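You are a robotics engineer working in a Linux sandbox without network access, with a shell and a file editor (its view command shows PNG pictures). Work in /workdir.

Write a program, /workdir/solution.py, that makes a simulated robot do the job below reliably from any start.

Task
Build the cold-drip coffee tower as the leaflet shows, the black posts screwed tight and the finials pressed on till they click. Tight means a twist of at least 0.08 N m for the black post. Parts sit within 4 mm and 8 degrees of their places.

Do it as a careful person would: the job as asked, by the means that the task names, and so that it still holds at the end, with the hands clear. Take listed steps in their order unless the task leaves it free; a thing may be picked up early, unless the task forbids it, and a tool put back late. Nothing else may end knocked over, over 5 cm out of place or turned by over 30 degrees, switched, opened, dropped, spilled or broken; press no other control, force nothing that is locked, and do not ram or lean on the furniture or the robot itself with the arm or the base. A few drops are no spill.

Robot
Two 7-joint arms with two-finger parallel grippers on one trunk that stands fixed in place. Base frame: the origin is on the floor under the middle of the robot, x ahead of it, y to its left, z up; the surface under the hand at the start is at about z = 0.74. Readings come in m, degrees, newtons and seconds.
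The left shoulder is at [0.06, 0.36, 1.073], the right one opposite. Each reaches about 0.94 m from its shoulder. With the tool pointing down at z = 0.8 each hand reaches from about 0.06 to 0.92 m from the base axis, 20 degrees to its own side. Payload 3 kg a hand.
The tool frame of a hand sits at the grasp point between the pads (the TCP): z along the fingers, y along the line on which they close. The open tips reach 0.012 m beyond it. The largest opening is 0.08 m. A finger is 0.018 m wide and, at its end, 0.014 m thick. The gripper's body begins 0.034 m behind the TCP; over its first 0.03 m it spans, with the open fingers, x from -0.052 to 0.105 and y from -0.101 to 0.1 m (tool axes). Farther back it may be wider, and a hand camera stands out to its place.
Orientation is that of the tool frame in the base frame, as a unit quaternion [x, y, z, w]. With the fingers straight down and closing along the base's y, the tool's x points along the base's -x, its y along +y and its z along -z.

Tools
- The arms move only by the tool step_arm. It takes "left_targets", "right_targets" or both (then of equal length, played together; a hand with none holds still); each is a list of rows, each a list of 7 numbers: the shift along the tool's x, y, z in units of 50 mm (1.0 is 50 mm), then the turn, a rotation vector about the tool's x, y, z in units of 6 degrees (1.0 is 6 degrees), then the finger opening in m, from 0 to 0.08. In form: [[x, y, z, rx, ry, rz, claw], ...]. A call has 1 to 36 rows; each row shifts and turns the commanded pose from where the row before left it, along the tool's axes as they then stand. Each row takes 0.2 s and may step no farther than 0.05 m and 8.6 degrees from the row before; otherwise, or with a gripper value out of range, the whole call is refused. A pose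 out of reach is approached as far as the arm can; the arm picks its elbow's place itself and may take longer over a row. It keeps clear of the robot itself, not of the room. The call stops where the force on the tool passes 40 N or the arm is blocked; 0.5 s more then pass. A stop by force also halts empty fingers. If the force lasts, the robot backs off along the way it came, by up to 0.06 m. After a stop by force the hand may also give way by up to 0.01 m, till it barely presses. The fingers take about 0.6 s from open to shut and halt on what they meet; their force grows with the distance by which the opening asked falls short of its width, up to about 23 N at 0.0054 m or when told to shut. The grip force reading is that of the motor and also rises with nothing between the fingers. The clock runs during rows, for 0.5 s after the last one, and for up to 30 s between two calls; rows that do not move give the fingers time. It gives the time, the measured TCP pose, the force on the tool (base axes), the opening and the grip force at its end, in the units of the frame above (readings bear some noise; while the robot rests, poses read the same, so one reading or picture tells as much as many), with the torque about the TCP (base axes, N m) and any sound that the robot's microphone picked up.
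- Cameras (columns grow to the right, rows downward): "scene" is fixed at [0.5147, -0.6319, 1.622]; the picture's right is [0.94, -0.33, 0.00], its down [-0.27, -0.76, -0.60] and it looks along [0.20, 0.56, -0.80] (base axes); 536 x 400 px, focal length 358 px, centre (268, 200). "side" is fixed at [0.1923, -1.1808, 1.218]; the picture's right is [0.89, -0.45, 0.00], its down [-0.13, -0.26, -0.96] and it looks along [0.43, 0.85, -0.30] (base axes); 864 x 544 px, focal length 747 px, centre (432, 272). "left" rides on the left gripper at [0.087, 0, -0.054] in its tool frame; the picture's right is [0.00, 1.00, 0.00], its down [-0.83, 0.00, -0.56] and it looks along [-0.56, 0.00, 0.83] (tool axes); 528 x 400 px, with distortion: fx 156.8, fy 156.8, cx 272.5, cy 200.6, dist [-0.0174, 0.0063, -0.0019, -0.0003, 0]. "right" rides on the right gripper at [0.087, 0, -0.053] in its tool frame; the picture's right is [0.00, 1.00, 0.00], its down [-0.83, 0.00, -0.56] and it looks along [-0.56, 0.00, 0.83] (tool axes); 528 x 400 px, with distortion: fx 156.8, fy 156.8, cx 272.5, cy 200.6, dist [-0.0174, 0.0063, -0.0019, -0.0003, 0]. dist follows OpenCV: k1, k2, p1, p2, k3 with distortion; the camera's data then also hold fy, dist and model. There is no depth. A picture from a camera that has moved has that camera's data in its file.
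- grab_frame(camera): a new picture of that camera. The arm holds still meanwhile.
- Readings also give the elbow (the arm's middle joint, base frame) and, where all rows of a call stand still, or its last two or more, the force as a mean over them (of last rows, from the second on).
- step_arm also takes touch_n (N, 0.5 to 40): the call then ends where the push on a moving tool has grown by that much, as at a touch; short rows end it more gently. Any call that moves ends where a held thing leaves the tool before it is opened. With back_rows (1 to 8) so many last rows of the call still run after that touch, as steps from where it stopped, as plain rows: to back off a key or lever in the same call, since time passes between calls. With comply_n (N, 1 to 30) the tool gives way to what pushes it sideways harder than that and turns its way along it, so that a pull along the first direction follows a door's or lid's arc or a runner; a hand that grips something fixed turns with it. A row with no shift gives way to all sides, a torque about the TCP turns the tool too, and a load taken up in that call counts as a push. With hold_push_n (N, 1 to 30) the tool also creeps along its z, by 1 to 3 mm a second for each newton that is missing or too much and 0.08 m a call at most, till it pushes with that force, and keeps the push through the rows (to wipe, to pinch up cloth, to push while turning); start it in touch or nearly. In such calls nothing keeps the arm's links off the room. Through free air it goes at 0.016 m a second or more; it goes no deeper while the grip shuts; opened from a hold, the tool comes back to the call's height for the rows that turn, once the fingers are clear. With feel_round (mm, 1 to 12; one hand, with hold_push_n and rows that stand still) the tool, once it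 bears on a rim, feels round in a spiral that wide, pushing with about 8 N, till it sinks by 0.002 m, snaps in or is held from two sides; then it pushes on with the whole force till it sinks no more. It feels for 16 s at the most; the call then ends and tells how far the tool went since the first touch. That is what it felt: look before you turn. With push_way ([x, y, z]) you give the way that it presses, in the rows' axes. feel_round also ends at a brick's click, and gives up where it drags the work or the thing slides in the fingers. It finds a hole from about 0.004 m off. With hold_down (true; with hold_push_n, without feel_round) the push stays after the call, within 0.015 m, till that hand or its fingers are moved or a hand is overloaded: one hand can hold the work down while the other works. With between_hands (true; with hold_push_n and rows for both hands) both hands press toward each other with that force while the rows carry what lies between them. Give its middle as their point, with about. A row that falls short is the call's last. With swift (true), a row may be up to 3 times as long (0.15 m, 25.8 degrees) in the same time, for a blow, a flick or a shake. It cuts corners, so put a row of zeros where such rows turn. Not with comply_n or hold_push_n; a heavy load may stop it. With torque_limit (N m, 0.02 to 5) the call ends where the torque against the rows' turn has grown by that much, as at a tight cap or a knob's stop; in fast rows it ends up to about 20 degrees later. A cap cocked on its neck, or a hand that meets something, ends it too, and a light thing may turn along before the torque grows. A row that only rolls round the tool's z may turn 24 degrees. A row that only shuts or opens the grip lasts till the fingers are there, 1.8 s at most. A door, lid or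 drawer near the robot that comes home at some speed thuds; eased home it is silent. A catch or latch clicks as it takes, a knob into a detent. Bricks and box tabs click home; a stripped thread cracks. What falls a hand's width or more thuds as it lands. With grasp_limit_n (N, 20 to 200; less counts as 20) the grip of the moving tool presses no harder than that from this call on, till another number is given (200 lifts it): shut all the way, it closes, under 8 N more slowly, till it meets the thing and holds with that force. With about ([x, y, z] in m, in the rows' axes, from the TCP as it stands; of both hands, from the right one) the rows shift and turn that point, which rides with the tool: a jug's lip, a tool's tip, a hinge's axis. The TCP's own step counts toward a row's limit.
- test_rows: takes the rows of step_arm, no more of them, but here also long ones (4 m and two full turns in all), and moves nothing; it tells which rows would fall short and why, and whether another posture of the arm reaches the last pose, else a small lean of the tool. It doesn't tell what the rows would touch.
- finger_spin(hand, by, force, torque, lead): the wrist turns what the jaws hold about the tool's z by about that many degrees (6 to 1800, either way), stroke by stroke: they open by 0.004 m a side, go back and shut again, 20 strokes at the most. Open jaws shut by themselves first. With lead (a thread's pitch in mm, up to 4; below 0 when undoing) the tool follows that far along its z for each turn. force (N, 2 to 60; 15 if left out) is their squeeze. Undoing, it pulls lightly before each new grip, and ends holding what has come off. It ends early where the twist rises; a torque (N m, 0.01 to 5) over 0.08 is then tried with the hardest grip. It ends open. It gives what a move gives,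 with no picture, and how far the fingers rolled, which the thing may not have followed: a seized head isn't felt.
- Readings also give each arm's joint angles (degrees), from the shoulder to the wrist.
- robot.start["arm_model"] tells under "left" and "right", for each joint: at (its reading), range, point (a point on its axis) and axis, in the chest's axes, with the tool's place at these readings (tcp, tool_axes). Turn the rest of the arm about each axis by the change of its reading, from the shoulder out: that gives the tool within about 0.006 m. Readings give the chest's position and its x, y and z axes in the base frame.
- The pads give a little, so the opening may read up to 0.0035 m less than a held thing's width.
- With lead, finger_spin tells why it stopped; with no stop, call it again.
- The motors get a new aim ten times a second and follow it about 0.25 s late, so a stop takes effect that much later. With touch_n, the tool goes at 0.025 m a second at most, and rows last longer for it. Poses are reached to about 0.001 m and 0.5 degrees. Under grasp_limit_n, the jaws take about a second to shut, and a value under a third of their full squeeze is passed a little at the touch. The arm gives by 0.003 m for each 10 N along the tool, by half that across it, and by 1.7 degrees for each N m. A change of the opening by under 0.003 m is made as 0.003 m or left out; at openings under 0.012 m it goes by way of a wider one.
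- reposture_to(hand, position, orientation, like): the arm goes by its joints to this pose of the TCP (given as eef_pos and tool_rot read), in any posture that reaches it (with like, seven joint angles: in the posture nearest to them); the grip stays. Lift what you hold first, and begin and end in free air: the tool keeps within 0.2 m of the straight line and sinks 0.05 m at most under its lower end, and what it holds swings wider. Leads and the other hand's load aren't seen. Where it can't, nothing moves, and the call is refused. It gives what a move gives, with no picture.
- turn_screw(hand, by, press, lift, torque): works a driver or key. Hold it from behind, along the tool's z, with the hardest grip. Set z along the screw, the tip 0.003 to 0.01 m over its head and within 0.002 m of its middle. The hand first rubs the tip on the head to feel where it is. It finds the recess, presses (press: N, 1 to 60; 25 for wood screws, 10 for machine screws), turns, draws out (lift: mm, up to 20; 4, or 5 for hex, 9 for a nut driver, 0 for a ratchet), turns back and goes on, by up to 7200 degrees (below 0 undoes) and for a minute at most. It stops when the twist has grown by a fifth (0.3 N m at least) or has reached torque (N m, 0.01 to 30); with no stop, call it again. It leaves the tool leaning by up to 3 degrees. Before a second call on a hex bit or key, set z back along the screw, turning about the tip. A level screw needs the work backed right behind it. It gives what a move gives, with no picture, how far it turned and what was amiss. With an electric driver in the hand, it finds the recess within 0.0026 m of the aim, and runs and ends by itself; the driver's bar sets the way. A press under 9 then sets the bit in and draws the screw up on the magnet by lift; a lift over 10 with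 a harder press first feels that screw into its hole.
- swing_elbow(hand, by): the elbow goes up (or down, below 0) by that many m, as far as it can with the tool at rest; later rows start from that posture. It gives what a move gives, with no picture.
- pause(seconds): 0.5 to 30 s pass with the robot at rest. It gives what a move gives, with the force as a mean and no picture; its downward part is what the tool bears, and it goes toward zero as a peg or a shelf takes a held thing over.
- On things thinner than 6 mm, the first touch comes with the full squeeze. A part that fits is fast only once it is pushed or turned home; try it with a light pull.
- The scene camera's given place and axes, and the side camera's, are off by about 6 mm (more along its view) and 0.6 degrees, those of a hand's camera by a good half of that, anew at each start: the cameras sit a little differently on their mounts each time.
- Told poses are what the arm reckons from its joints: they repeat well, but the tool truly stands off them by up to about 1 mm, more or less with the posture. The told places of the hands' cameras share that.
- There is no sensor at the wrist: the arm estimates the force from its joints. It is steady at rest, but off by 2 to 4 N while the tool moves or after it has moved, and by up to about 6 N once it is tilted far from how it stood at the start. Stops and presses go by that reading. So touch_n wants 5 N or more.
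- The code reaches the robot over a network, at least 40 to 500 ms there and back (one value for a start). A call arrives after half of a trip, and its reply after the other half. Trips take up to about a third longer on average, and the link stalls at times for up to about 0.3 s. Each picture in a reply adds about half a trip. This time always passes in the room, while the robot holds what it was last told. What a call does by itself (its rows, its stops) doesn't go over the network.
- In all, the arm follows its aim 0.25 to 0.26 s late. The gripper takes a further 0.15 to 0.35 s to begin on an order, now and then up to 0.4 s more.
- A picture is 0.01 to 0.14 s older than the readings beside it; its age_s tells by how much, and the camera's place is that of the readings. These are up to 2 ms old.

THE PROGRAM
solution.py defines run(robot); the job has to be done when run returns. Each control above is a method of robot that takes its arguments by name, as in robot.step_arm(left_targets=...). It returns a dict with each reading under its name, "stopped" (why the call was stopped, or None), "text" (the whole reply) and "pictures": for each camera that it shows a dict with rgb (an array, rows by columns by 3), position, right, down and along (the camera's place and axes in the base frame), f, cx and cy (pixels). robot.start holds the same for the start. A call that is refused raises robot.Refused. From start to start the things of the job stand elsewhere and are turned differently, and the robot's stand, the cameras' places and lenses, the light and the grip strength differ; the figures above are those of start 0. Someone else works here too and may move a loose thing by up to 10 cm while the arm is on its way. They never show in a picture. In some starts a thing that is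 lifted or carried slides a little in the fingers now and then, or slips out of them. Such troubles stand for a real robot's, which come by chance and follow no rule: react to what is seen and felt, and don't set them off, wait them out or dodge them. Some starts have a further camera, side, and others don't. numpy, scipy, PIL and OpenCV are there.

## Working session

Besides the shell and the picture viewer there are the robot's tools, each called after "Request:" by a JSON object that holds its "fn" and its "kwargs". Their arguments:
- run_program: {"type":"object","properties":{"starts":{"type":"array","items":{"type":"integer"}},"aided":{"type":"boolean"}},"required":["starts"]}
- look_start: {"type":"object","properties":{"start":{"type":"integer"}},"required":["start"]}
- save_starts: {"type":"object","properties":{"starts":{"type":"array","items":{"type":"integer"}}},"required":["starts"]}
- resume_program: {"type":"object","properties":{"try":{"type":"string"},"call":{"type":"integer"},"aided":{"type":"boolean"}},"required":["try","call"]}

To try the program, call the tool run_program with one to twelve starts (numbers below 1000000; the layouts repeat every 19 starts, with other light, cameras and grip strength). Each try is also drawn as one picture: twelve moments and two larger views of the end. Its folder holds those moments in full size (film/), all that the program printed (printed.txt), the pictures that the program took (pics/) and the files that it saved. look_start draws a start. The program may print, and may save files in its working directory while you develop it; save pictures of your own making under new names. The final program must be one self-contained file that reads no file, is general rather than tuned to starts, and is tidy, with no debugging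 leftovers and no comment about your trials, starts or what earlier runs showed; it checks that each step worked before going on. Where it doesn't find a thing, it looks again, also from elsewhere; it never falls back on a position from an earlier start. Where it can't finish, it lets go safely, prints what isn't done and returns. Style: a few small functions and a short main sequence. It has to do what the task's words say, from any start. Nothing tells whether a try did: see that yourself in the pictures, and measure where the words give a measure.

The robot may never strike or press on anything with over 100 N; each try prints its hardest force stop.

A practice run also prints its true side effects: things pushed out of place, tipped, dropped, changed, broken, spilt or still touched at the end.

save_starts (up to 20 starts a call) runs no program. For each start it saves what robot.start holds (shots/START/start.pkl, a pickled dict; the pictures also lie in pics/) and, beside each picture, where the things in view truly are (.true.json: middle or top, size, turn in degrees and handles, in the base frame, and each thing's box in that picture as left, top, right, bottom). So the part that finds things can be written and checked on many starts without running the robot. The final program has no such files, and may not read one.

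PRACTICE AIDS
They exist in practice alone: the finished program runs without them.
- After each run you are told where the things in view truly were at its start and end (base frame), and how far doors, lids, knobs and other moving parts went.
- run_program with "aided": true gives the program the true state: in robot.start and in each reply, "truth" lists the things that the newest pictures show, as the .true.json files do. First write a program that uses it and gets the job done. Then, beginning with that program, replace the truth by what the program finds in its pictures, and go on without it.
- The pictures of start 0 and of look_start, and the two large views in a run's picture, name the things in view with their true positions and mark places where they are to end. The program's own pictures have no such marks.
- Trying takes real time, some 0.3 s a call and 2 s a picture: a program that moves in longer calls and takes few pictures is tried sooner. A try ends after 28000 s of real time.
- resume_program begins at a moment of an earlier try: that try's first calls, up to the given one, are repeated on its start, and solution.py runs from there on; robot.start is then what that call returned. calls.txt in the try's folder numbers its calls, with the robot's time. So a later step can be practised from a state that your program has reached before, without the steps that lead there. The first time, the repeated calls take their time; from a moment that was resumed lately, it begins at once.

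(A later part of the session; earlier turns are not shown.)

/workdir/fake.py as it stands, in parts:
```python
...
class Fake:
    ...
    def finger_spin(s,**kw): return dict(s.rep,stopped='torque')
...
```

View /workdir/pics/a.png

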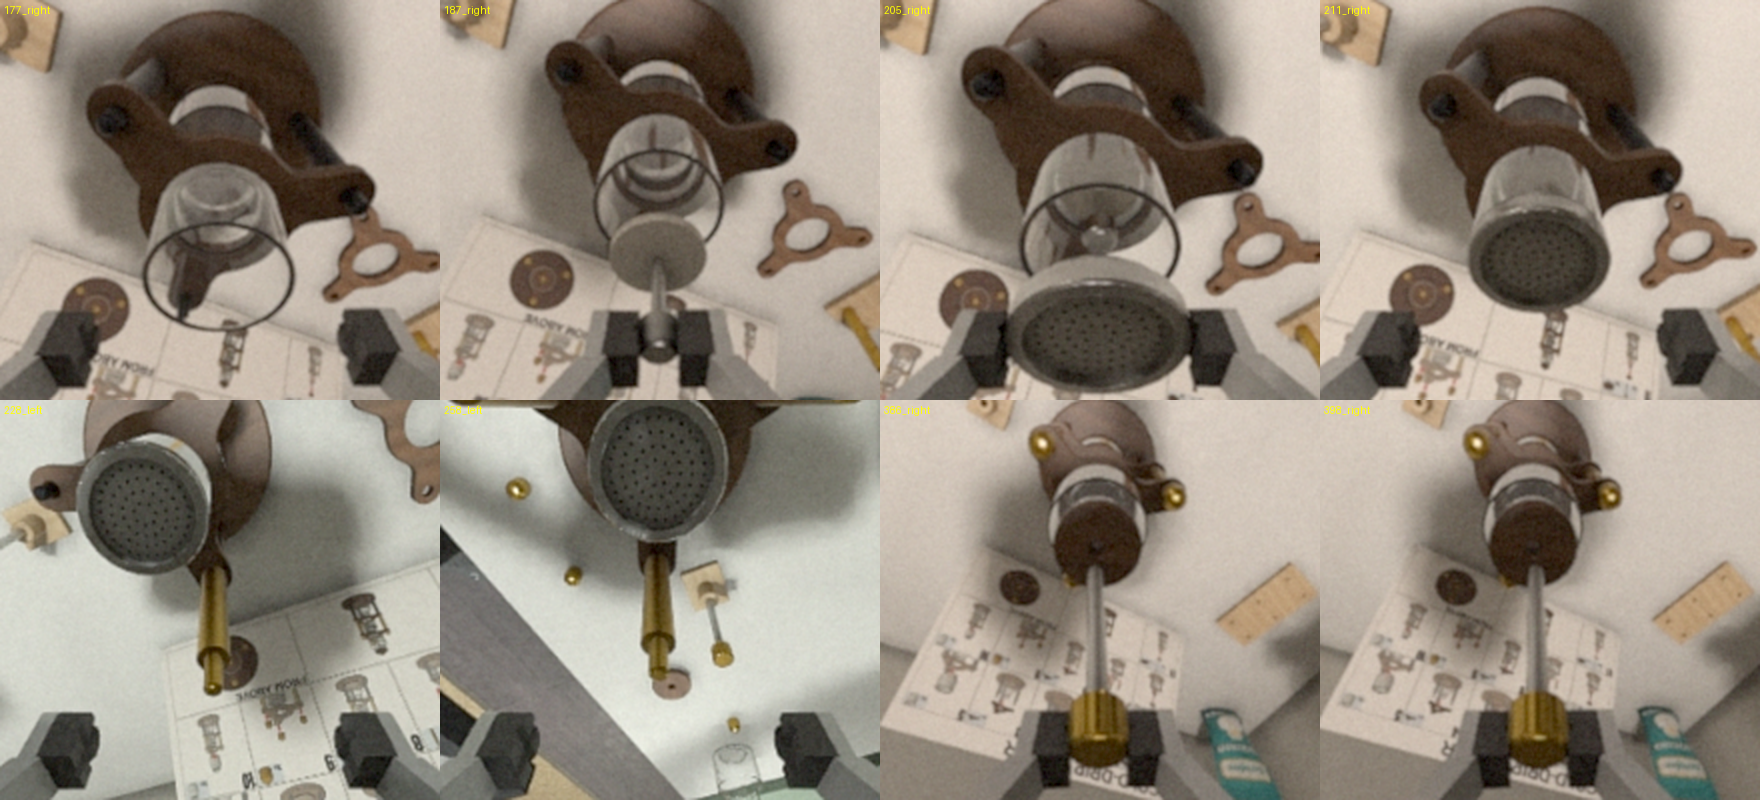

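View /workdir/runs/025_start217/film.png

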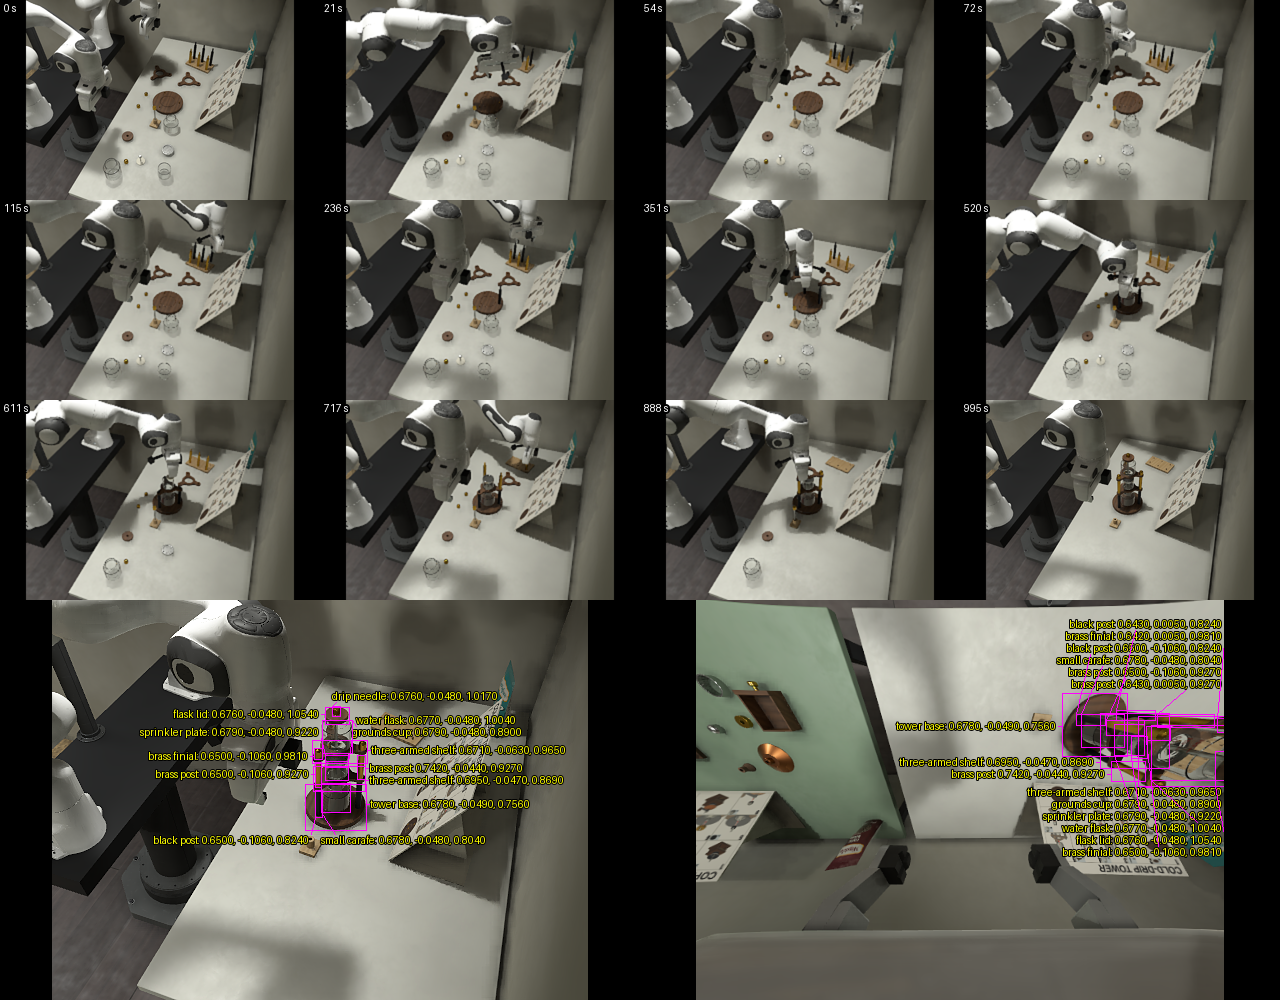

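Request:
{"fn": "run_program", "kwargs": {"starts": [700013,700014,700015,700016,700017,700018,700019,700020,700021,700022,700023,700024]}}

```text
start 700013: the program ran to its end; ended at 1030 s after 362 calls; force stops 0; side effects: none; picture: runs/026_start700013/film.png
truly, at the start (base frame, m): tower base middle [0.602, -0.107, 0.756], turned 3.0 degrees; three-armed shelf middle [0.525, 0.095, 0.745], turned 35.0 degrees; three-armed shelf middle [0.722, 0.098, 0.745], turned 136.0 degrees; brass post middle [0.626, 0.277, 0.805], turned -78.0 degrees; brass post middle [0.684, 0.289, 0.805], turned -78.0 degrees; brass post middle [0.743, 0.301, 0.805], turned -78.0 degrees; small carafe middle [0.712, -0.374, 0.784], turned -116.0 degrees; grounds cup middle [0.525, -0.436, 0.77], turned 123.0 degrees; ceramic filter middle [0.436, -0.381, 0.765], turned 142.0 degrees; sprinkler plate middle [0.784, -0.17, 0.747], turned 21.0 degrees; water flask middle [0.65, -0.554, 0.788], turned 114.0 degrees; flask lid middle [0.453, -0.152, 0.748], turned -19.0 degrees; drip needle middle [0.561, -0.307, 0.813], turned -52.0 degrees; black post middle [0.615, 0.328, 0.816], turned -78.0 degrees; brass finial middle [0.474, -0.215, 0.75], turned 98.0 degrees; black post middle [0.674, 0.34, 0.816], turned -78.0 degrees
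truly, at the end (base frame, m): tower base middle [0.601, -0.105, 0.756], turned 4.0 degrees; three-armed shelf middle [0.6, -0.089, 0.869], turned 4.0 degrees; three-armed shelf middle [0.588, -0.114, 0.965], turned 124.0 degrees; brass post middle [0.597, -0.042, 0.927], turned -124.0 degrees; brass post middle [0.548, -0.141, 0.927], turned -143.0 degrees; brass post middle [0.659, -0.133, 0.927], turned -105.0 degrees; small carafe middle [0.601, -0.104, 0.804], turned -142.0 degrees; grounds cup middle [0.601, -0.105, 0.89], turned 158.0 degrees; ceramic filter middle [0.601, -0.105, 0.888], turned 165.0 degrees; sprinkler plate middle [0.602, -0.105, 0.922], turned 35.0 degrees; water flask middle [0.602, -0.105, 1.004], turned 157.0 degrees; flask lid middle [0.601, -0.106, 1.054], turned -25.0 degrees; drip needle middle [0.598, -0.209, 0.757], turned -41.0 degrees; black post middle [0.596, -0.041, 0.824], turned -94.0 degrees; brass finial middle [0.548, -0.141, 0.981], turned 42.0 degrees; black post middle [0.548, -0.141, 0.824], turned -104.0 degrees
Trying again: the shelf has slipped in the fingers.
Trying again: the needle has slipped in the fingers.
Stopped: there is no safe way to fetch the needle. Not done: needle

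start 700014: the program ran to its end; ended at 1108 s after 362 calls; force stops 0; side effects: none; picture: runs/026_start700014/film.png
truly, at the start (base frame, m): tower base middle [0.692, -0.029, 0.756], turned -86.0 degrees; three-armed shelf middle [0.539, 0.266, 0.745], turned -85.0 degrees; three-armed shelf middle [0.732, 0.147, 0.745], turned 171.0 degrees; brass post middle [0.696, 0.317, 0.805], turned -107.0 degrees; brass post middle [0.753, 0.299, 0.805], turned -107.0 degrees; brass post middle [0.81, 0.281, 0.805], turned -107.0 degrees; small carafe middle [0.647, -0.181, 0.784], turned -92.0 degrees; grounds cup middle [0.712, -0.374, 0.77], turned -5.0 degrees; ceramic filter middle [0.853, -0.15, 0.765], turned -137.0 degrees; sprinkler plate middle [0.51, -0.444, 0.747], turned 66.0 degrees; water flask middle [0.53, -0.144, 0.788], turned -120.0 degrees; flask lid middle [0.717, -0.488, 0.748], turned 74.0 degrees; drip needle middle [0.68, -0.28, 0.813], turned -84.0 degrees; black post middle [0.711, 0.367, 0.816], turned -107.0 degrees; brass finial middle [0.535, 0.026, 0.75], turned -46.0 degrees; black post middle [0.768, 0.349, 0.816], turned -107.0 degrees
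truly, at the end (base frame, m): tower base middle [0.692, -0.029, 0.756], turned -86.0 degrees; three-armed shelf middle [0.685, -0.043, 0.869], turned 154.0 degrees; three-armed shelf middle [0.685, -0.044, 0.965], turned 154.0 degrees; brass post middle [0.657, 0.024, 0.927], turned -113.0 degrees; brass post middle [0.664, -0.087, 0.927], turned -55.0 degrees; brass post middle [0.756, -0.025, 0.927], turned 107.0 degrees; small carafe middle [0.693, -0.029, 0.804], turned -147.0 degrees; grounds cup middle [0.693, -0.028, 0.89], turned 49.0 degrees; ceramic filter middle [0.693, -0.028, 0.888], turned 29.0 degrees; sprinkler plate middle [0.692, -0.028, 0.922], turned 99.0 degrees; water flask middle [0.693, -0.028, 1.004], turned -115.0 degrees; flask lid middle [0.692, -0.028, 1.054], turned 109.0 degrees; drip needle middle [0.692, -0.028, 1.017], turned -69.0 degrees; black post middle [0.664, -0.087, 0.824], turned 46.0 degrees; brass finial middle [0.756, -0.025, 0.981], turned -42.0 degrees; black post middle [0.657, 0.024, 0.824], turned -74.0 degrees

start 700015: the program ran to its end; ended at 1010 s after 361 calls; force stops 0; side effects: none; picture: runs/026_start700015/film.png
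truly, at the start (base frame, m): tower base middle [0.644, -0.121, 0.756], turned -171.0 degrees; three-armed shelf middle [0.503, 0.112, 0.745], turned 88.0 degrees; three-armed shelf middle [0.726, 0.108, 0.745], turned -180.0 degrees; brass post middle [0.548, 0.32, 0.805], turned -128.0 degrees; brass post middle [0.595, 0.283, 0.805], turned -128.0 degrees; brass post middle [0.643, 0.246, 0.805], turned -128.0 degrees; small carafe middle [0.73, -0.298, 0.784], turned 87.0 degrees; grounds cup middle [0.692, -0.425, 0.77], turned -56.0 degrees; ceramic filter middle [0.574, -0.31, 0.765], turned -42.0 degrees; sprinkler plate middle [0.488, -0.522, 0.747], turned 37.0 degrees; water flask middle [0.733, -0.529, 0.788], turned -24.0 degrees; flask lid middle [0.617, -0.53, 0.748], turned -4.0 degrees; drip needle middle [0.578, -0.409, 0.813], turned -67.0 degrees; black post middle [0.58, 0.361, 0.816], turned -128.0 degrees; brass finial middle [0.437, -0.289, 0.75], turned 11.0 degrees; black post middle [0.628, 0.324, 0.816], turned -128.0 degrees
truly, at the end (base frame, m): tower base middle [0.619, -0.103, 0.756], turned 178.0 degrees; three-armed shelf middle [0.606, -0.094, 0.869], turned 58.0 degrees; three-armed shelf middle [0.618, -0.119, 0.965], turned 178.0 degrees; brass post middle [0.676, -0.073, 0.927], turned -121.0 degrees; brass post middle [0.565, -0.068, 0.927], turned -130.0 degrees; brass post middle [0.616, -0.167, 0.927], turned 149.0 degrees; small carafe middle [0.619, -0.104, 0.804], turned 105.0 degrees; grounds cup middle [0.619, -0.103, 0.89], turned 22.0 degrees; ceramic filter middle [0.618, -0.104, 0.888], turned -65.0 degrees; sprinkler plate middle [0.619, -0.103, 0.922], turned 85.0 degrees; water flask middle [0.619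, -0.103, 1.004], turned 14.0 degrees; flask lid middle [0.619, -0.103, 1.054], turned 43.0 degrees; drip needle middle [0.619, -0.103, 1.017], turned -29.0 degrees; black post middle [0.616, -0.167, 0.824], turned 52.0 degrees; brass finial middle [0.616, -0.167, 0.981], turned 19.0 degrees; black post middle [0.565, -0.068, 0.824], turned -174.0 degrees

start 700016: the program ran to its end; ended at 1210 s after 405 calls; force stops 0; side effects: none; picture: runs/026_start700016/film.png
truly, at the start (base frame, m): tower base middle [0.808, -0.124, 0.756], turned -82.0 degrees; three-armed shelf middle [0.553, 0.315, 0.745], turned 18.0 degrees; three-armed shelf middle [0.637, 0.074, 0.745], turned 155.0 degrees; brass post middle [0.69, 0.266, 0.805], turned -98.0 degrees; brass post middle [0.749, 0.258, 0.805], turned -98.0 degrees; brass post middle [0.809, 0.25, 0.805], turned -98.0 degrees; small carafe middle [0.888, -0.406, 0.784], turned 11.0 degrees; grounds cup middle [0.593, -0.302, 0.77], turned 105.0 degrees; ceramic filter middle [0.55, -0.21, 0.765], turned -128.0 degrees; sprinkler plate middle [0.766, -0.465, 0.747], turned -172.0 degrees; water flask middle [0.556, -0.409, 0.788], turned -144.0 degrees; flask lid middle [0.66, -0.439, 0.748], turned -90.0 degrees; drip needle middle [0.779, -0.307, 0.813], turned -51.0 degrees; black post middle [0.697, 0.317, 0.816], turned -98.0 degrees; brass finial middle [0.637, -0.152, 0.75], turned -8.0 degrees; black post middle [0.756, 0.309, 0.816], turned -98.0 degrees
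truly, at the end (base frame, m): tower base middle [0.694, 0.005, 0.756], turned -88.0 degrees; three-armed shelf middle [0.686, 0.019, 0.869], turned 32.0 degrees; three-armed shelf middle [0.687, -0.009, 0.965], turned 152.0 degrees; brass post middle [0.758, 0.008, 0.927], turned -116.0 degrees; brass post middle [0.66, 0.06, 0.927], turned -116.0 degrees; brass post middle [0.664, -0.051, 0.927], turned -46.0 degrees; small carafe middle [0.694, 0.005, 0.804], turned -127.0 degrees; grounds cup middle [0.695, 0.006, 0.89], turned 107.0 degrees; ceramic filter middle [0.694, 0.006, 0.888], turned -116.0 degrees; sprinkler plate middle [0.694, 0.006, 0.922], turned -130.0 degrees; water flask middle [0.695, 0.006, 1.004], turned -102.0 degrees; flask lid middle [0.694, 0.006, 1.054], turned -48.0 degrees; drip needle middle [0.695, 0.006, 1.017], turned 80.0 degrees; black post middle [0.664, -0.051, 0.824], turned -126.0 degrees; brass finial middle [0.66, 0.06, 0.981], turned -25.0 degrees; black post middle [0.66, 0.059, 0.824], turned -76.0 degrees

start 700017: the program ran to its end; ended at 1056 s after 365 calls; force stops 0; side effects: none; picture: runs/026_start700017/film.png
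truly, at the start (base frame, m): tower base middle [0.745, -0.04, 0.756], turned -86.0 degrees; three-armed shelf middle [0.561, 0.148, 0.745], turned 175.0 degrees; three-armed shelf middle [0.799, 0.153, 0.745], turned 72.0 degrees; brass post middle [0.681, 0.351, 0.805], turned -118.0 degrees; brass post middle [0.734, 0.322, 0.805], turned -118.0 degrees; brass post middle [0.787, 0.294, 0.805], turned -118.0 degrees; small carafe middle [0.579, -0.055, 0.784], turned -22.0 degrees; grounds cup middle [0.855, -0.19, 0.77], turned 39.0 degrees; ceramic filter middle [0.691, -0.198, 0.765], turned 110.0 degrees; sprinkler plate middle [0.535, -0.217, 0.747], turned -167.0 degrees; water flask middle [0.787, -0.446, 0.788], turned 136.0 degrees; flask lid middle [0.565, -0.401, 0.748], turned -80.0 degrees; drip needle middle [0.718, -0.327, 0.813], turned -82.0 degrees; black post middle [0.705, 0.397, 0.816], turned -118.0 degrees; brass finial middle [0.783, -0.221, 0.75], turned 131.0 degrees; black post middle [0.758, 0.368, 0.816], turned -118.0 degrees
truly, at the end (base frame, m): tower base middle [0.699, 0.021, 0.756], turned -82.0 degrees; three-armed shelf middle [0.693, 0.006, 0.965], turned 158.0 degrees; three-armed shelf middle [0.689, 0.033, 0.869], turned 38.0 degrees; brass post middle [0.762, 0.03, 0.927], turned -110.0 degrees; brass post middle [0.659, 0.071, 0.927], turned -110.0 degrees; brass post middle [0.675, -0.039, 0.927], turned 140.0 degrees; small carafe middle [0.699, 0.021, 0.804], turned -43.0 degrees; grounds cup middle [0.7, 0.02, 0.89], turned -124.0 degrees; ceramic filter middle [0.7, 0.02, 0.888], turned 128.0 degrees; sprinkler plate middle [0.7, 0.02, 0.922], turned -160.0 degrees; water flask middle [0.7, 0.02, 1.004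], turned 174.0 degrees; flask lid middle [0.7, 0.02, 1.054], turned -50.0 degrees; drip needle middle [0.701, 0.02, 1.017], turned 76.0 degrees; black post middle [0.675, -0.039, 0.824], turned 44.0 degrees; brass finial middle [0.659, 0.071, 0.981], turned 159.0 degrees; black post middle [0.659, 0.071, 0.824], turned -147.0 degrees

start 700018: the program ran to its end; ended at 1176 s after 458 calls; force stops 0; side effects: none; picture: runs/026_start700018/film.png
truly, at the start (base frame, m): tower base middle [0.759, -0.125, 0.756], turned 29.0 degrees; three-armed shelf middle [0.644, 0.113, 0.745], turned 74.0 degrees; three-armed shelf middle [0.828, 0.079, 0.745], turned 86.0 degrees; brass post middle [0.766, 0.256, 0.805], turned -99.0 degrees; brass post middle [0.825, 0.247, 0.805], turned -99.0 degrees; brass post middle [0.884, 0.237, 0.805], turned -99.0 degrees; small carafe middle [0.579, -0.077, 0.784], turned 75.0 degrees; grounds cup middle [0.674, -0.458, 0.77], turned -27.0 degrees; ceramic filter middle [0.553, -0.285, 0.765], turned -123.0 degrees; sprinkler plate middle [0.892, -0.487, 0.747], turned -96.0 degrees; water flask middle [0.843, -0.312, 0.788], turned 149.0 degrees; flask lid middle [0.564, -0.389, 0.748], turned 28.0 degrees; drip needle middle [0.695, -0.342, 0.813], turned -84.0 degrees; black post middle [0.773, 0.307, 0.816], turned -99.0 degrees; brass finial middle [0.733, -0.278, 0.75], turned -83.0 degrees; black post middle [0.833, 0.298, 0.816], turned -99.0 degrees
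truly, at the end (base frame, m): tower base middle [0.664, -0.058, 0.756], turned 51.0 degrees; three-armed shelf middle [0.652, -0.048, 0.869], turned 51.0 degrees; three-armed shelf middle [0.662, -0.074, 0.965], turned 171.0 degrees; brass post middle [0.724, -0.035, 0.927], turned -117.0 degrees; brass post middle [0.614, -0.018, 0.927], turned -118.0 degrees; brass post middle [0.655, -0.121, 0.927], turned -68.0 degrees; small carafe middle [0.664, -0.058, 0.804], turned 75.0 degrees; grounds cup middle [0.665, -0.058, 0.89], turned 54.0 degrees; ceramic filter middle [0.664, -0.059, 0.888], turned -102.0 degrees; sprinkler plate middle [0.665, -0.058, 0.922], turned 128.0 degrees; water flask middle [0.665, -0.058, 1.004], turned 171.0 degrees; flask lid middle [0.664, -0.058, 1.054], turned 59.0 degrees; drip needle middle [0.664, -0.059, 1.017], turned -54.0 degrees; black post middle [0.614, -0.018, 0.824], turned -84.0 degrees; brass finial middle [0.724, -0.035, 0.981], turned -72.0 degrees; black post middle [0.724, -0.035, 0.824], turned -74.0 degrees
Trying again: the carafe is not where it was.
Trying again: the finial has slipped in the fingers.
Trying again: the finial has to be looked at anew.

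start 700019: the program ran to its end; ended at 474 s after 104 calls; force stops 0; side effects: none; picture: runs/026_start700019/film.png
truly, at the start (base frame, m): tower base middle [0.681, -0.029, 0.756], turned 7.0 degrees; three-armed shelf middle [0.622, 0.247, 0.745], turned 5.0 degrees; three-armed shelf middle [0.854, 0.198, 0.745], turned -155.0 degrees; brass post middle [0.597, 0.356, 0.805], turned -69.0 degrees; brass post middle [0.653, 0.377, 0.805], turned -69.0 degrees; brass post middle [0.71, 0.398, 0.805], turned -69.0 degrees; small carafe middle [0.877, -0.122, 0.784], turned -141.0 degrees; grounds cup middle [0.887, -0.399, 0.77], turned 128.0 degrees; ceramic filter middle [0.581, 0.129, 0.765], turned -19.0 degrees; sprinkler plate middle [0.718, -0.197, 0.747], turned 131.0 degrees; water flask middle [0.598, -0.393, 0.788], turned -179.0 degrees; flask lid middle [0.889, -0.287, 0.748], turned -73.0 degrees; drip needle middle [0.757, -0.297, 0.813], turned -122.0 degrees; black post middle [0.579, 0.405, 0.816], turned -69.0 degrees; brass finial middle [0.656, -0.282, 0.75], turned -140.0 degrees; black post middle [0.635, 0.426, 0.816], turned -69.0 degrees
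truly, at the end (base frame, m): tower base middle [0.673, -0.029, 0.756], turned 4.0 degrees; three-armed shelf middle [0.622, 0.247, 0.745], turned 5.0 degrees; three-armed shelf middle [0.854, 0.198, 0.745], turned -155.0 degrees; brass post middle [0.597, 0.356, 0.805], turned -69.0 degrees; brass post middle [0.653, 0.377, 0.805], turned -69.0 degrees; brass post middle [0.709, 0.398, 0.805], turned -69.0 degrees; small carafe middle [0.877, -0.122, 0.784], turned -141.0 degrees; grounds cup middle [0.887, -0.399, 0.77], turned 128.0 degrees; ceramic filter middle [0.581, 0.129, 0.765], turned -19.0 degrees; sprinkler plate middle [0.718, -0.197, 0.747], turned 131.0 degrees; water flask middle [0.598, -0.393, 0.788], turned -179.0 degrees; flask lid middle [0.889, -0.287, 0.748], turned -73.0 degrees; drip needle middle [0.757, -0.297, 0.813], turned -122.0 degrees; black post middle [0.668, 0.035, 0.824], turned -84.0 degrees; brass finial middle [0.656, -0.282, 0.75], turned -140.0 degrees; black post middle [0.62, -0.065, 0.824], turned -115.0 degrees
Stopped: the black post does not get tight. Not done: black post, black post, carafe, shelf, cup, filter, sprinkler, brass post, brass post, brass post, shelf, finial, finial, finial, flask, lid, needle
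The hands are not clear yet: the left arm does not get to [0.68 0.36 1.2 ].
The hands are not clear yet: the left arm does not get to [0.68 0.36 1.2 ].
The hands are not clear yet: the left arm does not get to [0.68 0.36 1.2 ].

start 700020: the program ran to its end; ended at 376 s after 80 calls; force stops 0; side effects: none; picture: runs/026_start700020/film.png
truly, at the start (base frame, m): tower base middle [0.717, 0.055, 0.756], turned 170.0 degrees; three-armed shelf middle [0.523, 0.068, 0.745], turned 96.0 degrees; three-armed shelf middle [0.589, 0.255, 0.745], turned -107.0 degrees; brass post middle [0.665, 0.387, 0.805], turned -64.0 degrees; brass post middle [0.718, 0.413, 0.805], turned -64.0 degrees; brass post middle [0.772, 0.439, 0.805], turned -64.0 degrees; small carafe middle [0.823, -0.28, 0.784], turned -131.0 degrees; grounds cup middle [0.511, -0.344, 0.77], turned 122.0 degrees; ceramic filter middle [0.517, -0.176, 0.765], turned -87.0 degrees; sprinkler plate middle [0.738, -0.123, 0.747], turned -168.0 degrees; water flask middle [0.769, -0.426, 0.788], turned 147.0 degrees; flask lid middle [0.633, -0.352, 0.748], turned 120.0 degrees; drip needle middle [0.66, -0.233, 0.813], turned -86.0 degrees; black post middle [0.642, 0.433, 0.816], turned -64.0 degrees; brass finial middle [0.547, -0.272, 0.75], turned -154.0 degrees; black post middle [0.696, 0.46, 0.816], turned -64.0 degrees
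truly, at the end (base frame, m): tower base middle [0.717, 0.057, 0.756], turned 169.0 degrees; three-armed shelf middle [0.523, 0.068, 0.745], turned 96.0 degrees; three-armed shelf middle [0.589, 0.255, 0.745], turned -107.0 degrees; brass post middle [0.665, 0.387, 0.805], turned -64.0 degrees; brass post middle [0.718, 0.413, 0.805], turned -64.0 degrees; brass post middle [0.772, 0.439, 0.805], turned -64.0 degrees; small carafe middle [0.823, -0.28, 0.784], turned -131.0 degrees; grounds cup middle [0.511, -0.344, 0.77], turned 122.0 degrees; ceramic filter middle [0.517, -0.176, 0.765], turned -87.0 degrees; sprinkler plate middle [0.738, -0.123, 0.747], turned -168.0 degrees; water flask middle [0.769, -0.426, 0.788], turned 147.0 degrees; flask lid middle [0.633, -0.352, 0.748], turned 120.0 degrees; drip needle middle [0.66, -0.233, 0.813], turned -86.0 degrees; black post middle [0.778, 0.078, 0.824], turned -145.0 degrees; brass finial middle [0.547, -0.272, 0.75], turned -154.0 degrees; black post middle [0.69, 0.453, 0.816], turned -62.0 degrees
Stopped: there is no safe way to fetch the black post. Not done: black post, carafe, shelf, cup, filter, sprinkler, brass post, brass post, brass post, shelf, finial, finial, finial, flask, lid, needle

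start 700021: the program ran to its end; ended at 1038 s after 392 calls; force stops 0; side effects: none; picture: runs/026_start700021/film.png
truly, at the start (base frame, m): tower base middle [0.729, -0.042, 0.756], turned -102.0 degrees; three-armed shelf middle [0.522, -0.007, 0.745], turned -164.0 degrees; three-armed shelf middle [0.739, 0.161, 0.745], turned 65.0 degrees; brass post middle [0.566, 0.305, 0.805], turned -62.0 degrees; brass post middle [0.619, 0.334, 0.805], turned -62.0 degrees; brass post middle [0.672, 0.362, 0.805], turned -62.0 degrees; small carafe middle [0.799, -0.205, 0.784], turned -167.0 degrees; grounds cup middle [0.804, -0.371, 0.77], turned -47.0 degrees; ceramic filter middle [0.504, -0.159, 0.765], turned 90.0 degrees; sprinkler plate middle [0.467, -0.415, 0.747], turned 35.0 degrees; water flask middle [0.603, -0.2, 0.788], turned 94.0 degrees; flask lid middle [0.623, -0.398, 0.748], turned 95.0 degrees; drip needle middle [0.667, -0.308, 0.813], turned -79.0 degrees; black post middle [0.542, 0.351, 0.816], turned -62.0 degrees; brass finial middle [0.495, -0.276, 0.75], turned -97.0 degrees; black post middle [0.595, 0.379, 0.816], turned -62.0 degrees
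truly, at the end (base frame, m): tower base middle [0.696, -0.005, 0.756], turned -88.0 degrees; three-armed shelf middle [0.689, -0.019, 0.965], turned 152.0 degrees; three-armed shelf middle [0.688, 0.009, 0.869], turned 32.0 degrees; brass post middle [0.76, -0.002, 0.927], turned -120.0 degrees; brass post middle [0.662, 0.05, 0.927], turned -121.0 degrees; brass post middle [0.666, -0.062, 0.927], turned 30.0 degrees; small carafe middle [0.696, -0.005, 0.804], turned -175.0 degrees; grounds cup middle [0.697, -0.004, 0.89], turned -14.0 degrees; ceramic filter middle [0.698, -0.005, 0.888], turned 121.0 degrees; sprinkler plate middle [0.697, -0.004, 0.922], turned 77.0 degrees; water flask middle [0.696, -0.004, 1.004], turned 137.0 degrees; flask lid middle [0.696, -0.004, 1.054], turned 167.0 degrees; drip needle middle [0.696, -0.004, 1.017], turned -147.0 degrees; black post middle [0.76, -0.003, 0.824], turned -77.0 degrees; brass finial middle [0.662, 0.05, 0.981], turned -75.0 degrees; black post middle [0.662, 0.049, 0.824], turned -80.0 degrees
Trying again: the lid is not where it was.

start 700022: the program ran to its end; ended at 755 s after 260 calls; force stops 0; side effects: none; picture: runs/026_start700022/film.png
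truly, at the start (base frame, m): tower base middle [0.681, -0.071, 0.756], turned -91.0 degrees; three-armed shelf middle [0.467, 0.165, 0.745], turned 75.0 degrees; three-armed shelf middle [0.751, 0.11, 0.745], turned -95.0 degrees; brass post middle [0.635, 0.232, 0.805], turned -63.0 degrees; brass post middle [0.688, 0.259, 0.805], turned -63.0 degrees; brass post middle [0.742, 0.287, 0.805], turned -63.0 degrees; small carafe middle [0.788, -0.246, 0.784], turned 6.0 degrees; grounds cup middle [0.484, -0.499, 0.77], turned -88.0 degrees; ceramic filter middle [0.502, -0.013, 0.765], turned -50.0 degrees; sprinkler plate middle [0.543, -0.201, 0.747], turned 86.0 degrees; water flask middle [0.713, -0.614, 0.788], turned -175.0 degrees; flask lid middle [0.894, -0.419, 0.748], turned -16.0 degrees; drip needle middle [0.675, -0.355, 0.813], turned -106.0 degrees; black post middle [0.611, 0.278, 0.816], turned -63.0 degrees; brass finial middle [0.442, -0.206, 0.75], turned -102.0 degrees; black post middle [0.664, 0.306, 0.816], turned -63.0 degrees
truly, at the end (base frame, m): tower base middle [0.66, -0.047, 0.756], turned -83.0 degrees; three-armed shelf middle [0.467, 0.165, 0.745], turned 75.0 degrees; three-armed shelf middle [0.751, 0.11, 0.745], turned -95.0 degrees; brass post middle [0.635, 0.221, 0.805], turned -61.0 degrees; brass post middle [0.688, 0.259, 0.805], turned -63.0 degrees; brass post middle [0.742, 0.287, 0.805], turned -63.0 degrees; small carafe middle [0.788, -0.246, 0.784], turned 6.0 degrees; grounds cup middle [0.484, -0.499, 0.77], turned -88.0 degrees; ceramic filter middle [0.502, -0.013, 0.765], turned -50.0 degrees; sprinkler plate middle [0.543, -0.201, 0.747], turned 86.0 degrees; water flask middle [0.713, -0.614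, 0.788], turned -175.0 degrees; flask lid middle [0.894, -0.419, 0.748], turned -16.0 degrees; drip needle middle [0.675, -0.355, 0.813], turned -106.0 degrees; black post middle [0.724, -0.04, 0.824], turned -86.0 degrees; brass finial middle [0.442, -0.206, 0.75], turned -102.0 degrees; black post middle [0.636, 0.249, 0.81], turned -64.0 degrees
Trying again: the black post has slipped in the fingers.
Stopped: the black post is not to be found. Not done: black post, black post, carafe, shelf, cup, filter, sprinkler, brass post, brass post, brass post, shelf, finial, finial, finial, flask, lid, needle

start 700023: the program ran to its end; ended at 1027 s after 396 calls; force stops 0; side effects: none; picture: runs/026_start700023/film.png
truly, at the start (base frame, m): tower base middle [0.786, -0.08, 0.756], turned -92.0 degrees; three-armed shelf middle [0.638, 0.122, 0.745], turned 89.0 degrees; three-armed shelf middle [0.824, 0.108, 0.745], turned -101.0 degrees; brass post middle [0.633, 0.234, 0.805], turned -76.0 degrees; brass post middle [0.692, 0.248, 0.805], turned -76.0 degrees; brass post middle [0.75, 0.263, 0.805], turned -76.0 degrees; small carafe middle [0.889, -0.294, 0.784], turned -150.0 degrees; grounds cup middle [0.568, -0.416, 0.77], turned -67.0 degrees; ceramic filter middle [0.644, -0.22, 0.765], turned 0.0 degrees; sprinkler plate middle [0.582, -0.085, 0.747], turned 49.0 degrees; water flask middle [0.808, -0.421, 0.788], turned 5.0 degrees; flask lid middle [0.694, -0.576, 0.748], turned 57.0 degrees; drip needle middle [0.652, -0.34, 0.813], turned -80.0 degrees; black post middle [0.621, 0.284, 0.816], turned -76.0 degrees; brass finial middle [0.696, -0.213, 0.75], turned 138.0 degrees; black post middle [0.679, 0.299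, 0.816], turned -76.0 degrees
truly, at the end (base frame, m): tower base middle [0.682, -0.025, 0.756], turned -61.0 degrees; three-armed shelf middle [0.669, -0.016, 0.965], turned 59.0 degrees; three-armed shelf middle [0.697, -0.017, 0.869], turned -61.0 degrees; brass post middle [0.68, -0.089, 0.927], turned -156.0 degrees; brass post middle [0.627, 0.008, 0.927], turned -77.0 degrees; brass post middle [0.738, 0.006, 0.927], turned -79.0 degrees; small carafe middle [0.683, -0.024, 0.804], turned 139.0 degrees; grounds cup middle [0.683, -0.024, 0.89], turned -38.0 degrees; ceramic filter middle [0.683, -0.024, 0.888], turned -11.0 degrees; sprinkler plate middle [0.684, -0.024, 0.922], turned 46.0 degrees; water flask middle [0.683, -0.023, 1.004], turned 34.0 degrees; flask lid middle [0.683, -0.023, 1.054], turned 104.0 degrees; drip needle middle [0.683, -0.024, 1.017], turned -50.0 degrees; black post middle [0.738, 0.006, 0.824], turned -88.0 degrees; brass finial middle [0.627, 0.008, 0.981], turned -164.0 degrees; black post middle [0.627, 0.008, 0.824], turned -88.0 degrees
Trying again: the needle has slipped in the fingers.

start 700024: the program ran to its end; ended at 1356 s after 459 calls; force stops 0; side effects: none; picture: runs/026_start700024/film.png
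truly, at the start (base frame, m): tower base middle [0.689, -0.051, 0.756], turned -89.0 degrees; three-armed shelf middle [0.506, 0.157, 0.745], turned -78.0 degrees; three-armed shelf middle [0.662, 0.196, 0.745], turned -96.0 degrees; brass post middle [0.664, 0.315, 0.805], turned -66.0 degrees; brass post middle [0.719, 0.34, 0.805], turned -66.0 degrees; brass post middle [0.774, 0.364, 0.805], turned -66.0 degrees; small carafe middle [0.675, -0.211, 0.784], turned -160.0 degrees; grounds cup middle [0.514, -0.484, 0.77], turned 128.0 degrees; ceramic filter middle [0.475, -0.035, 0.765], turned 149.0 degrees; sprinkler plate middle [0.877, -0.332, 0.747], turned 103.0 degrees; water flask middle [0.746, -0.502, 0.788], turned 61.0 degrees; flask lid middle [0.507, -0.175, 0.748], turned 91.0 degrees; drip needle middle [0.659, -0.313, 0.813], turned -94.0 degrees; black post middle [0.643, 0.363, 0.816], turned -66.0 degrees; brass finial middle [0.6, -0.31, 0.75], turned -23.0 degrees; black post middle [0.698, 0.387, 0.816], turned -66.0 degrees
truly, at the end (base frame, m): tower base middle [0.672, -0.03, 0.756], turned -87.0 degrees; three-armed shelf middle [0.665, -0.044, 0.869], turned 153.0 degrees; three-armed shelf middle [0.688, -0.029, 0.965], turned -87.0 degrees; brass post middle [0.736, -0.026, 0.927], turned -113.0 degrees; brass post middle [0.637, 0.024, 0.927], turned -113.0 degrees; brass post middle [0.643, -0.087, 0.927], turned 177.0 degrees; small carafe middle [0.672, -0.029, 0.804], turned 93.0 degrees; grounds cup middle [0.673, -0.029, 0.89], turned 145.0 degrees; ceramic filter middle [0.672, -0.029, 0.888], turned 141.0 degrees; sprinkler plate middle [0.673, -0.029, 0.922], turned -55.0 degrees; water flask middle [0.673,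 -0.029, 1.004], turned 105.0 degrees; flask lid middle [0.672, -0.03, 1.054], turned 107.0 degrees; drip needle middle [0.737, -0.107, 0.747], turned -34.0 degrees; black post middle [0.736, -0.027, 0.824], turned -81.0 degrees; brass finial middle [0.643, -0.087, 0.981], turned -140.0 degrees; black post middle [0.637, 0.024, 0.824], turned -81.0 degrees
Trying again: the cup has slipped in the fingers.
Trying again: the cup has to be looked at anew.
Trying again: the shelf has slipped in the fingers.
Trying again: the shelf has slipped in the fingers.
Trying again: the needle has slipped in the fingers.
Stopped: there is no way to move the needle. Not done: needle
```

```bash
cd /workdir; tail -42 runs/026_start700019/calls.txt | tr '\n' ';'; echo; tail -30 runs/026_start700020/calls.txt | tr '\n' ';'; ls runs/026_start700019/film
```

```text
63 130.5 s step_arm;64 133.3 s step_arm;65 134.7 s step_arm;66 136.7 s step_arm;67 142.3 s step_arm;68 142.4 s grab_frame;69 143.4 s step_arm;70 145.6 s step_arm;71 209.4 s finger_spin;72 246.3 s finger_spin;73 247.1 s step_arm;74 248.2 s step_arm;75 249.8 s step_arm;76 249.9 s grab_frame;77 257.0 s step_arm;78 259.8 s step_arm;79 259.9 s grab_frame;80 261.3 s step_arm;81 264.1 s step_arm;82 265.3 s step_arm;83 267.7 s step_arm;84 274.4 s step_arm;85 274.5 s grab_frame;86 275.4 s step_arm;87 277.8 s step_arm;88 341.3 s finger_spin;89 403.9 s finger_spin;90 432.6 s finger_spin;91 461.3 s finger_spin;92 462.5 s step_arm;93 463.3 s step_arm;94 464.3 s step_arm;95 465.1 s step_arm;96 466.7 s step_arm;97 467.5 s step_arm;98 468.3 s step_arm;99 469.6 s step_arm;100 470.4 s step_arm;101 471.2 s step_arm;102 472.3 s step_arm;103 473.1 s step_arm;104 473.9 s step_arm;
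51 135.5 s step_arm;52 136.6 s step_arm;53 136.9 s grab_frame;54 138.0 s step_arm;55 140.6 s step_arm;56 201.6 s finger_spin;57 235.2 s finger_spin;58 236.3 s step_arm;59 237.6 s step_arm;60 239.3 s step_arm;61 239.7 s grab_frame;62 246.3 s step_arm;63 251.1 s step_arm;64 251.4 s grab_frame;65 253.0 s step_arm;66 256.0 s step_arm;67 257.4 s step_arm;68 259.4 s step_arm;69 264.9 s step_arm;70 265.2 s grab_frame;71 266.3 s step_arm;72 269.1 s step_arm;73 330.3 s finger_spin;74 364.1 s finger_spin;75 365.1 s step_arm;76 366.3 s step_arm;77 367.9 s step_arm;78 368.2 s grab_frame;79 374.7 s step_arm;80 375.9 s step_arm;00_0s.png
01_11s.png
02_29s.png
03_49s.png
04_68s.png
05_95s.png
06_116s.png
07_133s.png
08_246s.png
09_274s.png
10_433s.png
11_474s.png
```

View /workdir/runs/026_start700019/film.png

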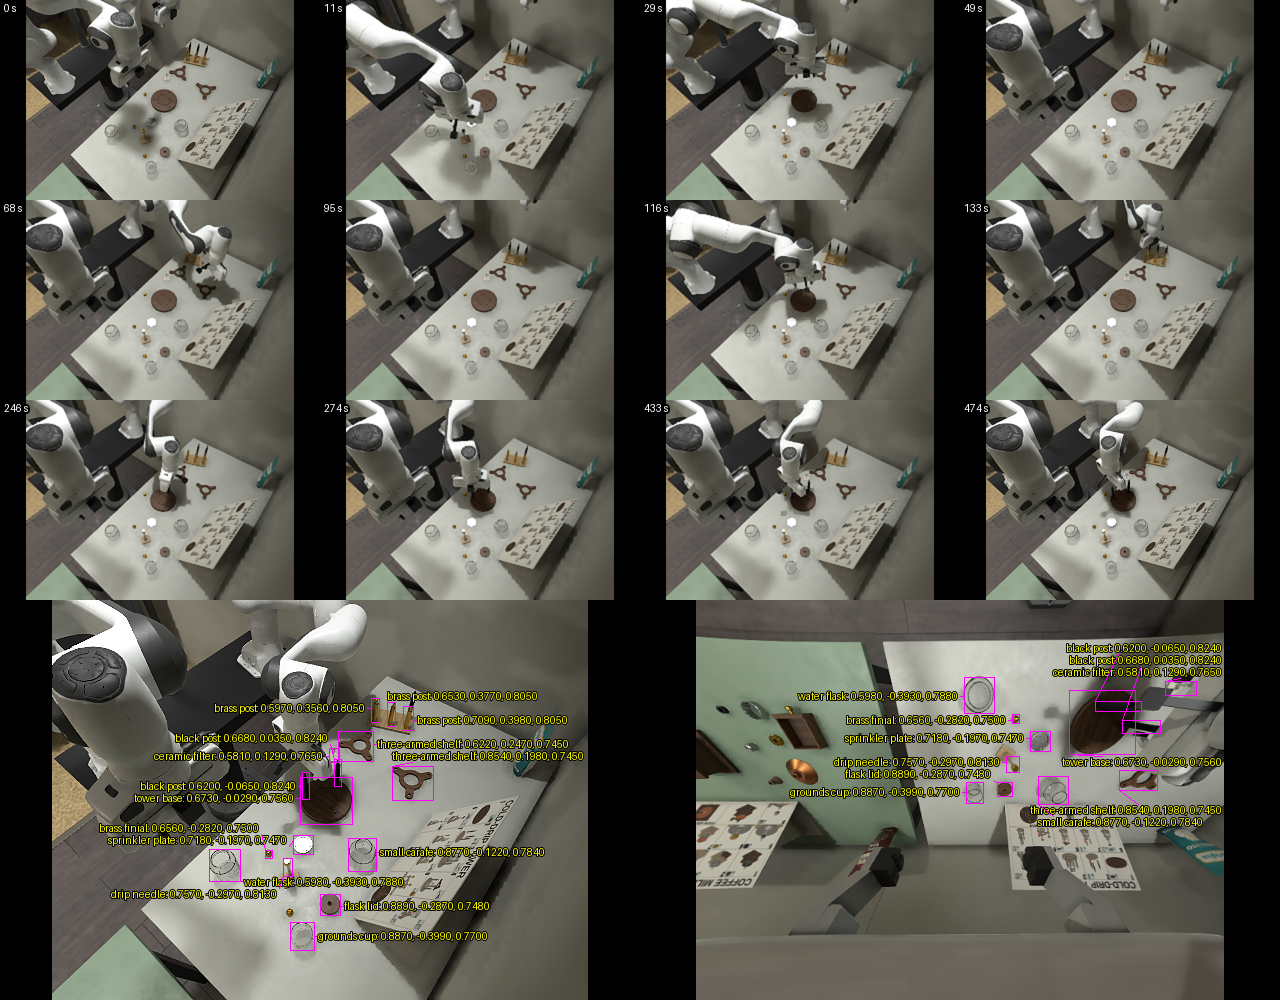

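```bash
cd /workdir && cp solution.py clean_v8.py && cat > solution.py <<'E'
import numpy as np
def show(r):
    print({k:(np.round(v,3).tolist() if isinstance(v,(list,np.ndarray,float)) else v) for k,v in r.items() if k.startswith('left') or k in('clock','stopped','fingers rolled','strokes','heard')})
def run(robot):
    show(robot.start)
    for i in range(3):
        r=robot.finger_spin(hand='left',by=1800,force=20,torque=0.12,lead=1); show(r); print(r['text'][:300])
E
```

```text
(no output)
```

Request:
{"fn": "resume_program", "kwargs": {"try": "026_start700019", "call": 87}}

```text
start 700019: the program ran to its end; ended at 390 s after 3 calls; force stops 0; side effects: none; picture: runs/027_start700019/film.png
truly, at the start (base frame, m): tower base middle [0.681, -0.029, 0.756], turned 7.0 degrees; three-armed shelf middle [0.622, 0.247, 0.745], turned 5.0 degrees; three-armed shelf middle [0.854, 0.198, 0.745], turned -155.0 degrees; brass post middle [0.597, 0.356, 0.805], turned -69.0 degrees; brass post middle [0.653, 0.377, 0.805], turned -69.0 degrees; brass post middle [0.71, 0.398, 0.805], turned -69.0 degrees; small carafe middle [0.877, -0.122, 0.784], turned -141.0 degrees; grounds cup middle [0.887, -0.399, 0.77], turned 128.0 degrees; ceramic filter middle [0.581, 0.129, 0.765], turned -19.0 degrees; sprinkler plate middle [0.718, -0.197, 0.747], turned 131.0 degrees; water flask middle [0.598, -0.393, 0.788], turned -179.0 degrees; flask lid middle [0.889, -0.287, 0.748], turned -73.0 degrees; drip needle middle [0.757, -0.297, 0.813], turned -122.0 degrees; black post middle [0.579, 0.405, 0.816], turned -69.0 degrees; brass finial middle [0.656, -0.282, 0.75], turned -140.0 degrees; black post middle [0.635, 0.426, 0.816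], turned -69.0 degrees
truly, at the end (base frame, m): tower base middle [0.672, -0.029, 0.756], turned 3.0 degrees; three-armed shelf middle [0.622, 0.247, 0.745], turned 5.0 degrees; three-armed shelf middle [0.854, 0.198, 0.745], turned -155.0 degrees; brass post middle [0.597, 0.356, 0.805], turned -69.0 degrees; brass post middle [0.653, 0.377, 0.805], turned -69.0 degrees; brass post middle [0.709, 0.398, 0.805], turned -69.0 degrees; small carafe middle [0.877, -0.122, 0.784], turned -141.0 degrees; grounds cup middle [0.887, -0.399, 0.77], turned 128.0 degrees; ceramic filter middle [0.581, 0.129, 0.765], turned -19.0 degrees; sprinkler plate middle [0.718, -0.197, 0.747], turned 131.0 degrees; water flask middle [0.598, -0.393, 0.788], turned -179.0 degrees; flask lid middle [0.889, -0.287, 0.748], turned -73.0 degrees; drip needle middle [0.757, -0.297, 0.813], turned -122.0 degrees; black post middle [0.669, 0.035, 0.824], turned -86.0 degrees; brass finial middle [0.656, -0.282, 0.75], turned -140.0 degrees; black post middle [0.618, -0.064, 0.824], turned -117.0 degrees
[0.03, 0.04, 0.26], 'left_opening': 0.015, 'left_grip_force': 43.2, 'left_joint angles': [23.9, 42.4, 16.2, 89.0, -14.4, 50.6, -10.0], 'left_elbow': [0.299, 0.229, 1.253], "left joints allow a turn about the tool's z of": [220.0, -160.0]}
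{'stopped': None, 'clock': 340.6, 'left_eef_pos': [0.62, -0.065, 0.862], 'left_tool_rot': [0.788, -0.615, 0.006, -0.003], 'left_force': [0.5, 0.0, 1.1], 'left_mean force': [0.5, 0.04, 1.04], 'left_ft_torque': [-0.12, 0.12, 0.13], 'left_opening': 0.025, 'left_grip_force': 0.0, 'left_joint angles': [2.5, 51.7, 44.6, 88.1, -41.6, 57.0, -196.6], 'left_elbow': [0.342, 0.289, 1.223], 'fingers rolled': 1100.0, 'strokes': 7}
clock: 340.6
left_eef_pos: [0.6198, -0.0648, 0.8622]
left_tool_rot: [0.788, -0.615, 0.006, -0.003]
left_force: [0.5, 0.0, 1.1]
left_mean force: [0.5, 0.04, 1.04]
left_ft_torque: [-0.12, 0.12, 0.13]
left_opening: 0.0254
left_grip_force: 0.0
left_joint angles: [2.5, 51.7, 44.6, 88.1, -41.6, 57.0, -196
{'stopped': 'the twist at the wrist rose to the torque asked for', 'clock': 377.8, 'left_eef_pos': [0.619, -0.064, 0.862], 'left_tool_rot': [0.992, -0.127, 0.009, 0.004], 'left_force': [0.9, 1.0, 0.7], 'left_mean force': [0.82, 1.01, 0.86], 'left_ft_torque': [0.02, 0.11, 0.08], 'left_opening': 0.025, 'left_grip_force': 0.1, 'left_joint angles': [8.9, 46.9, 35.1, 89.9, -32.1, 52.4, -139.7], 'left_elbow': [0.326, 0.271, 1.239], 'fingers rolled': 326.0, 'strokes': 4}
clock: 377.8
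left_eef_pos: [0.6187, -0.0639, 0.8616]
left_tool_rot: [0.992, -0.127, 0.009, 0.004]
left_force: [0.9, 1.0, 0.7]
left_mean force: [0.82, 1.01, 0.86]
left_ft_torque: [0.02, 0.11, 0.08]
left_opening: 0.0254
left_grip_force: 0.1
left_joint angles: [8.9, 46.9, 35.1, 89.9, -32.1, 52.4, -139.
{'stopped': 'the twist at the wrist rose to the torque asked for', 'clock': 390.2, 'left_eef_pos': [0.618, -0.064, 0.861], 'left_tool_rot': [0.986, -0.164, 0.009, 0.003], 'left_force': [0.6, 0.8, 0.9], 'left_mean force': [0.69, 0.65, 0.93], 'left_ft_torque': [-0.12, 0.02, 0.18], 'left_opening': 0.025, 'left_grip_force': 0.0, 'left_joint angles': [8.4, 47.2, 35.7, 89.8, -32.8, 52.7, -143.6], 'left_elbow': [0.327, 0.272, 1.239], 'fingers rolled': 2.0, 'strokes': 2}
clock: 390.2
left_eef_pos: [0.6183, -0.0639, 0.8614]
left_tool_rot: [0.986, -0.164, 0.009, 0.003]
left_force: [0.6, 0.8, 0.9]
left_mean force: [0.69, 0.65, 0.93]
left_ft_torque: [-0.12, 0.02, 0.18]
left_opening: 0.0254
left_grip_force: 0.0
left_joint angles: [8.4, 47.2, 35.7, 89.8, -32.8, 52.7, -143
```

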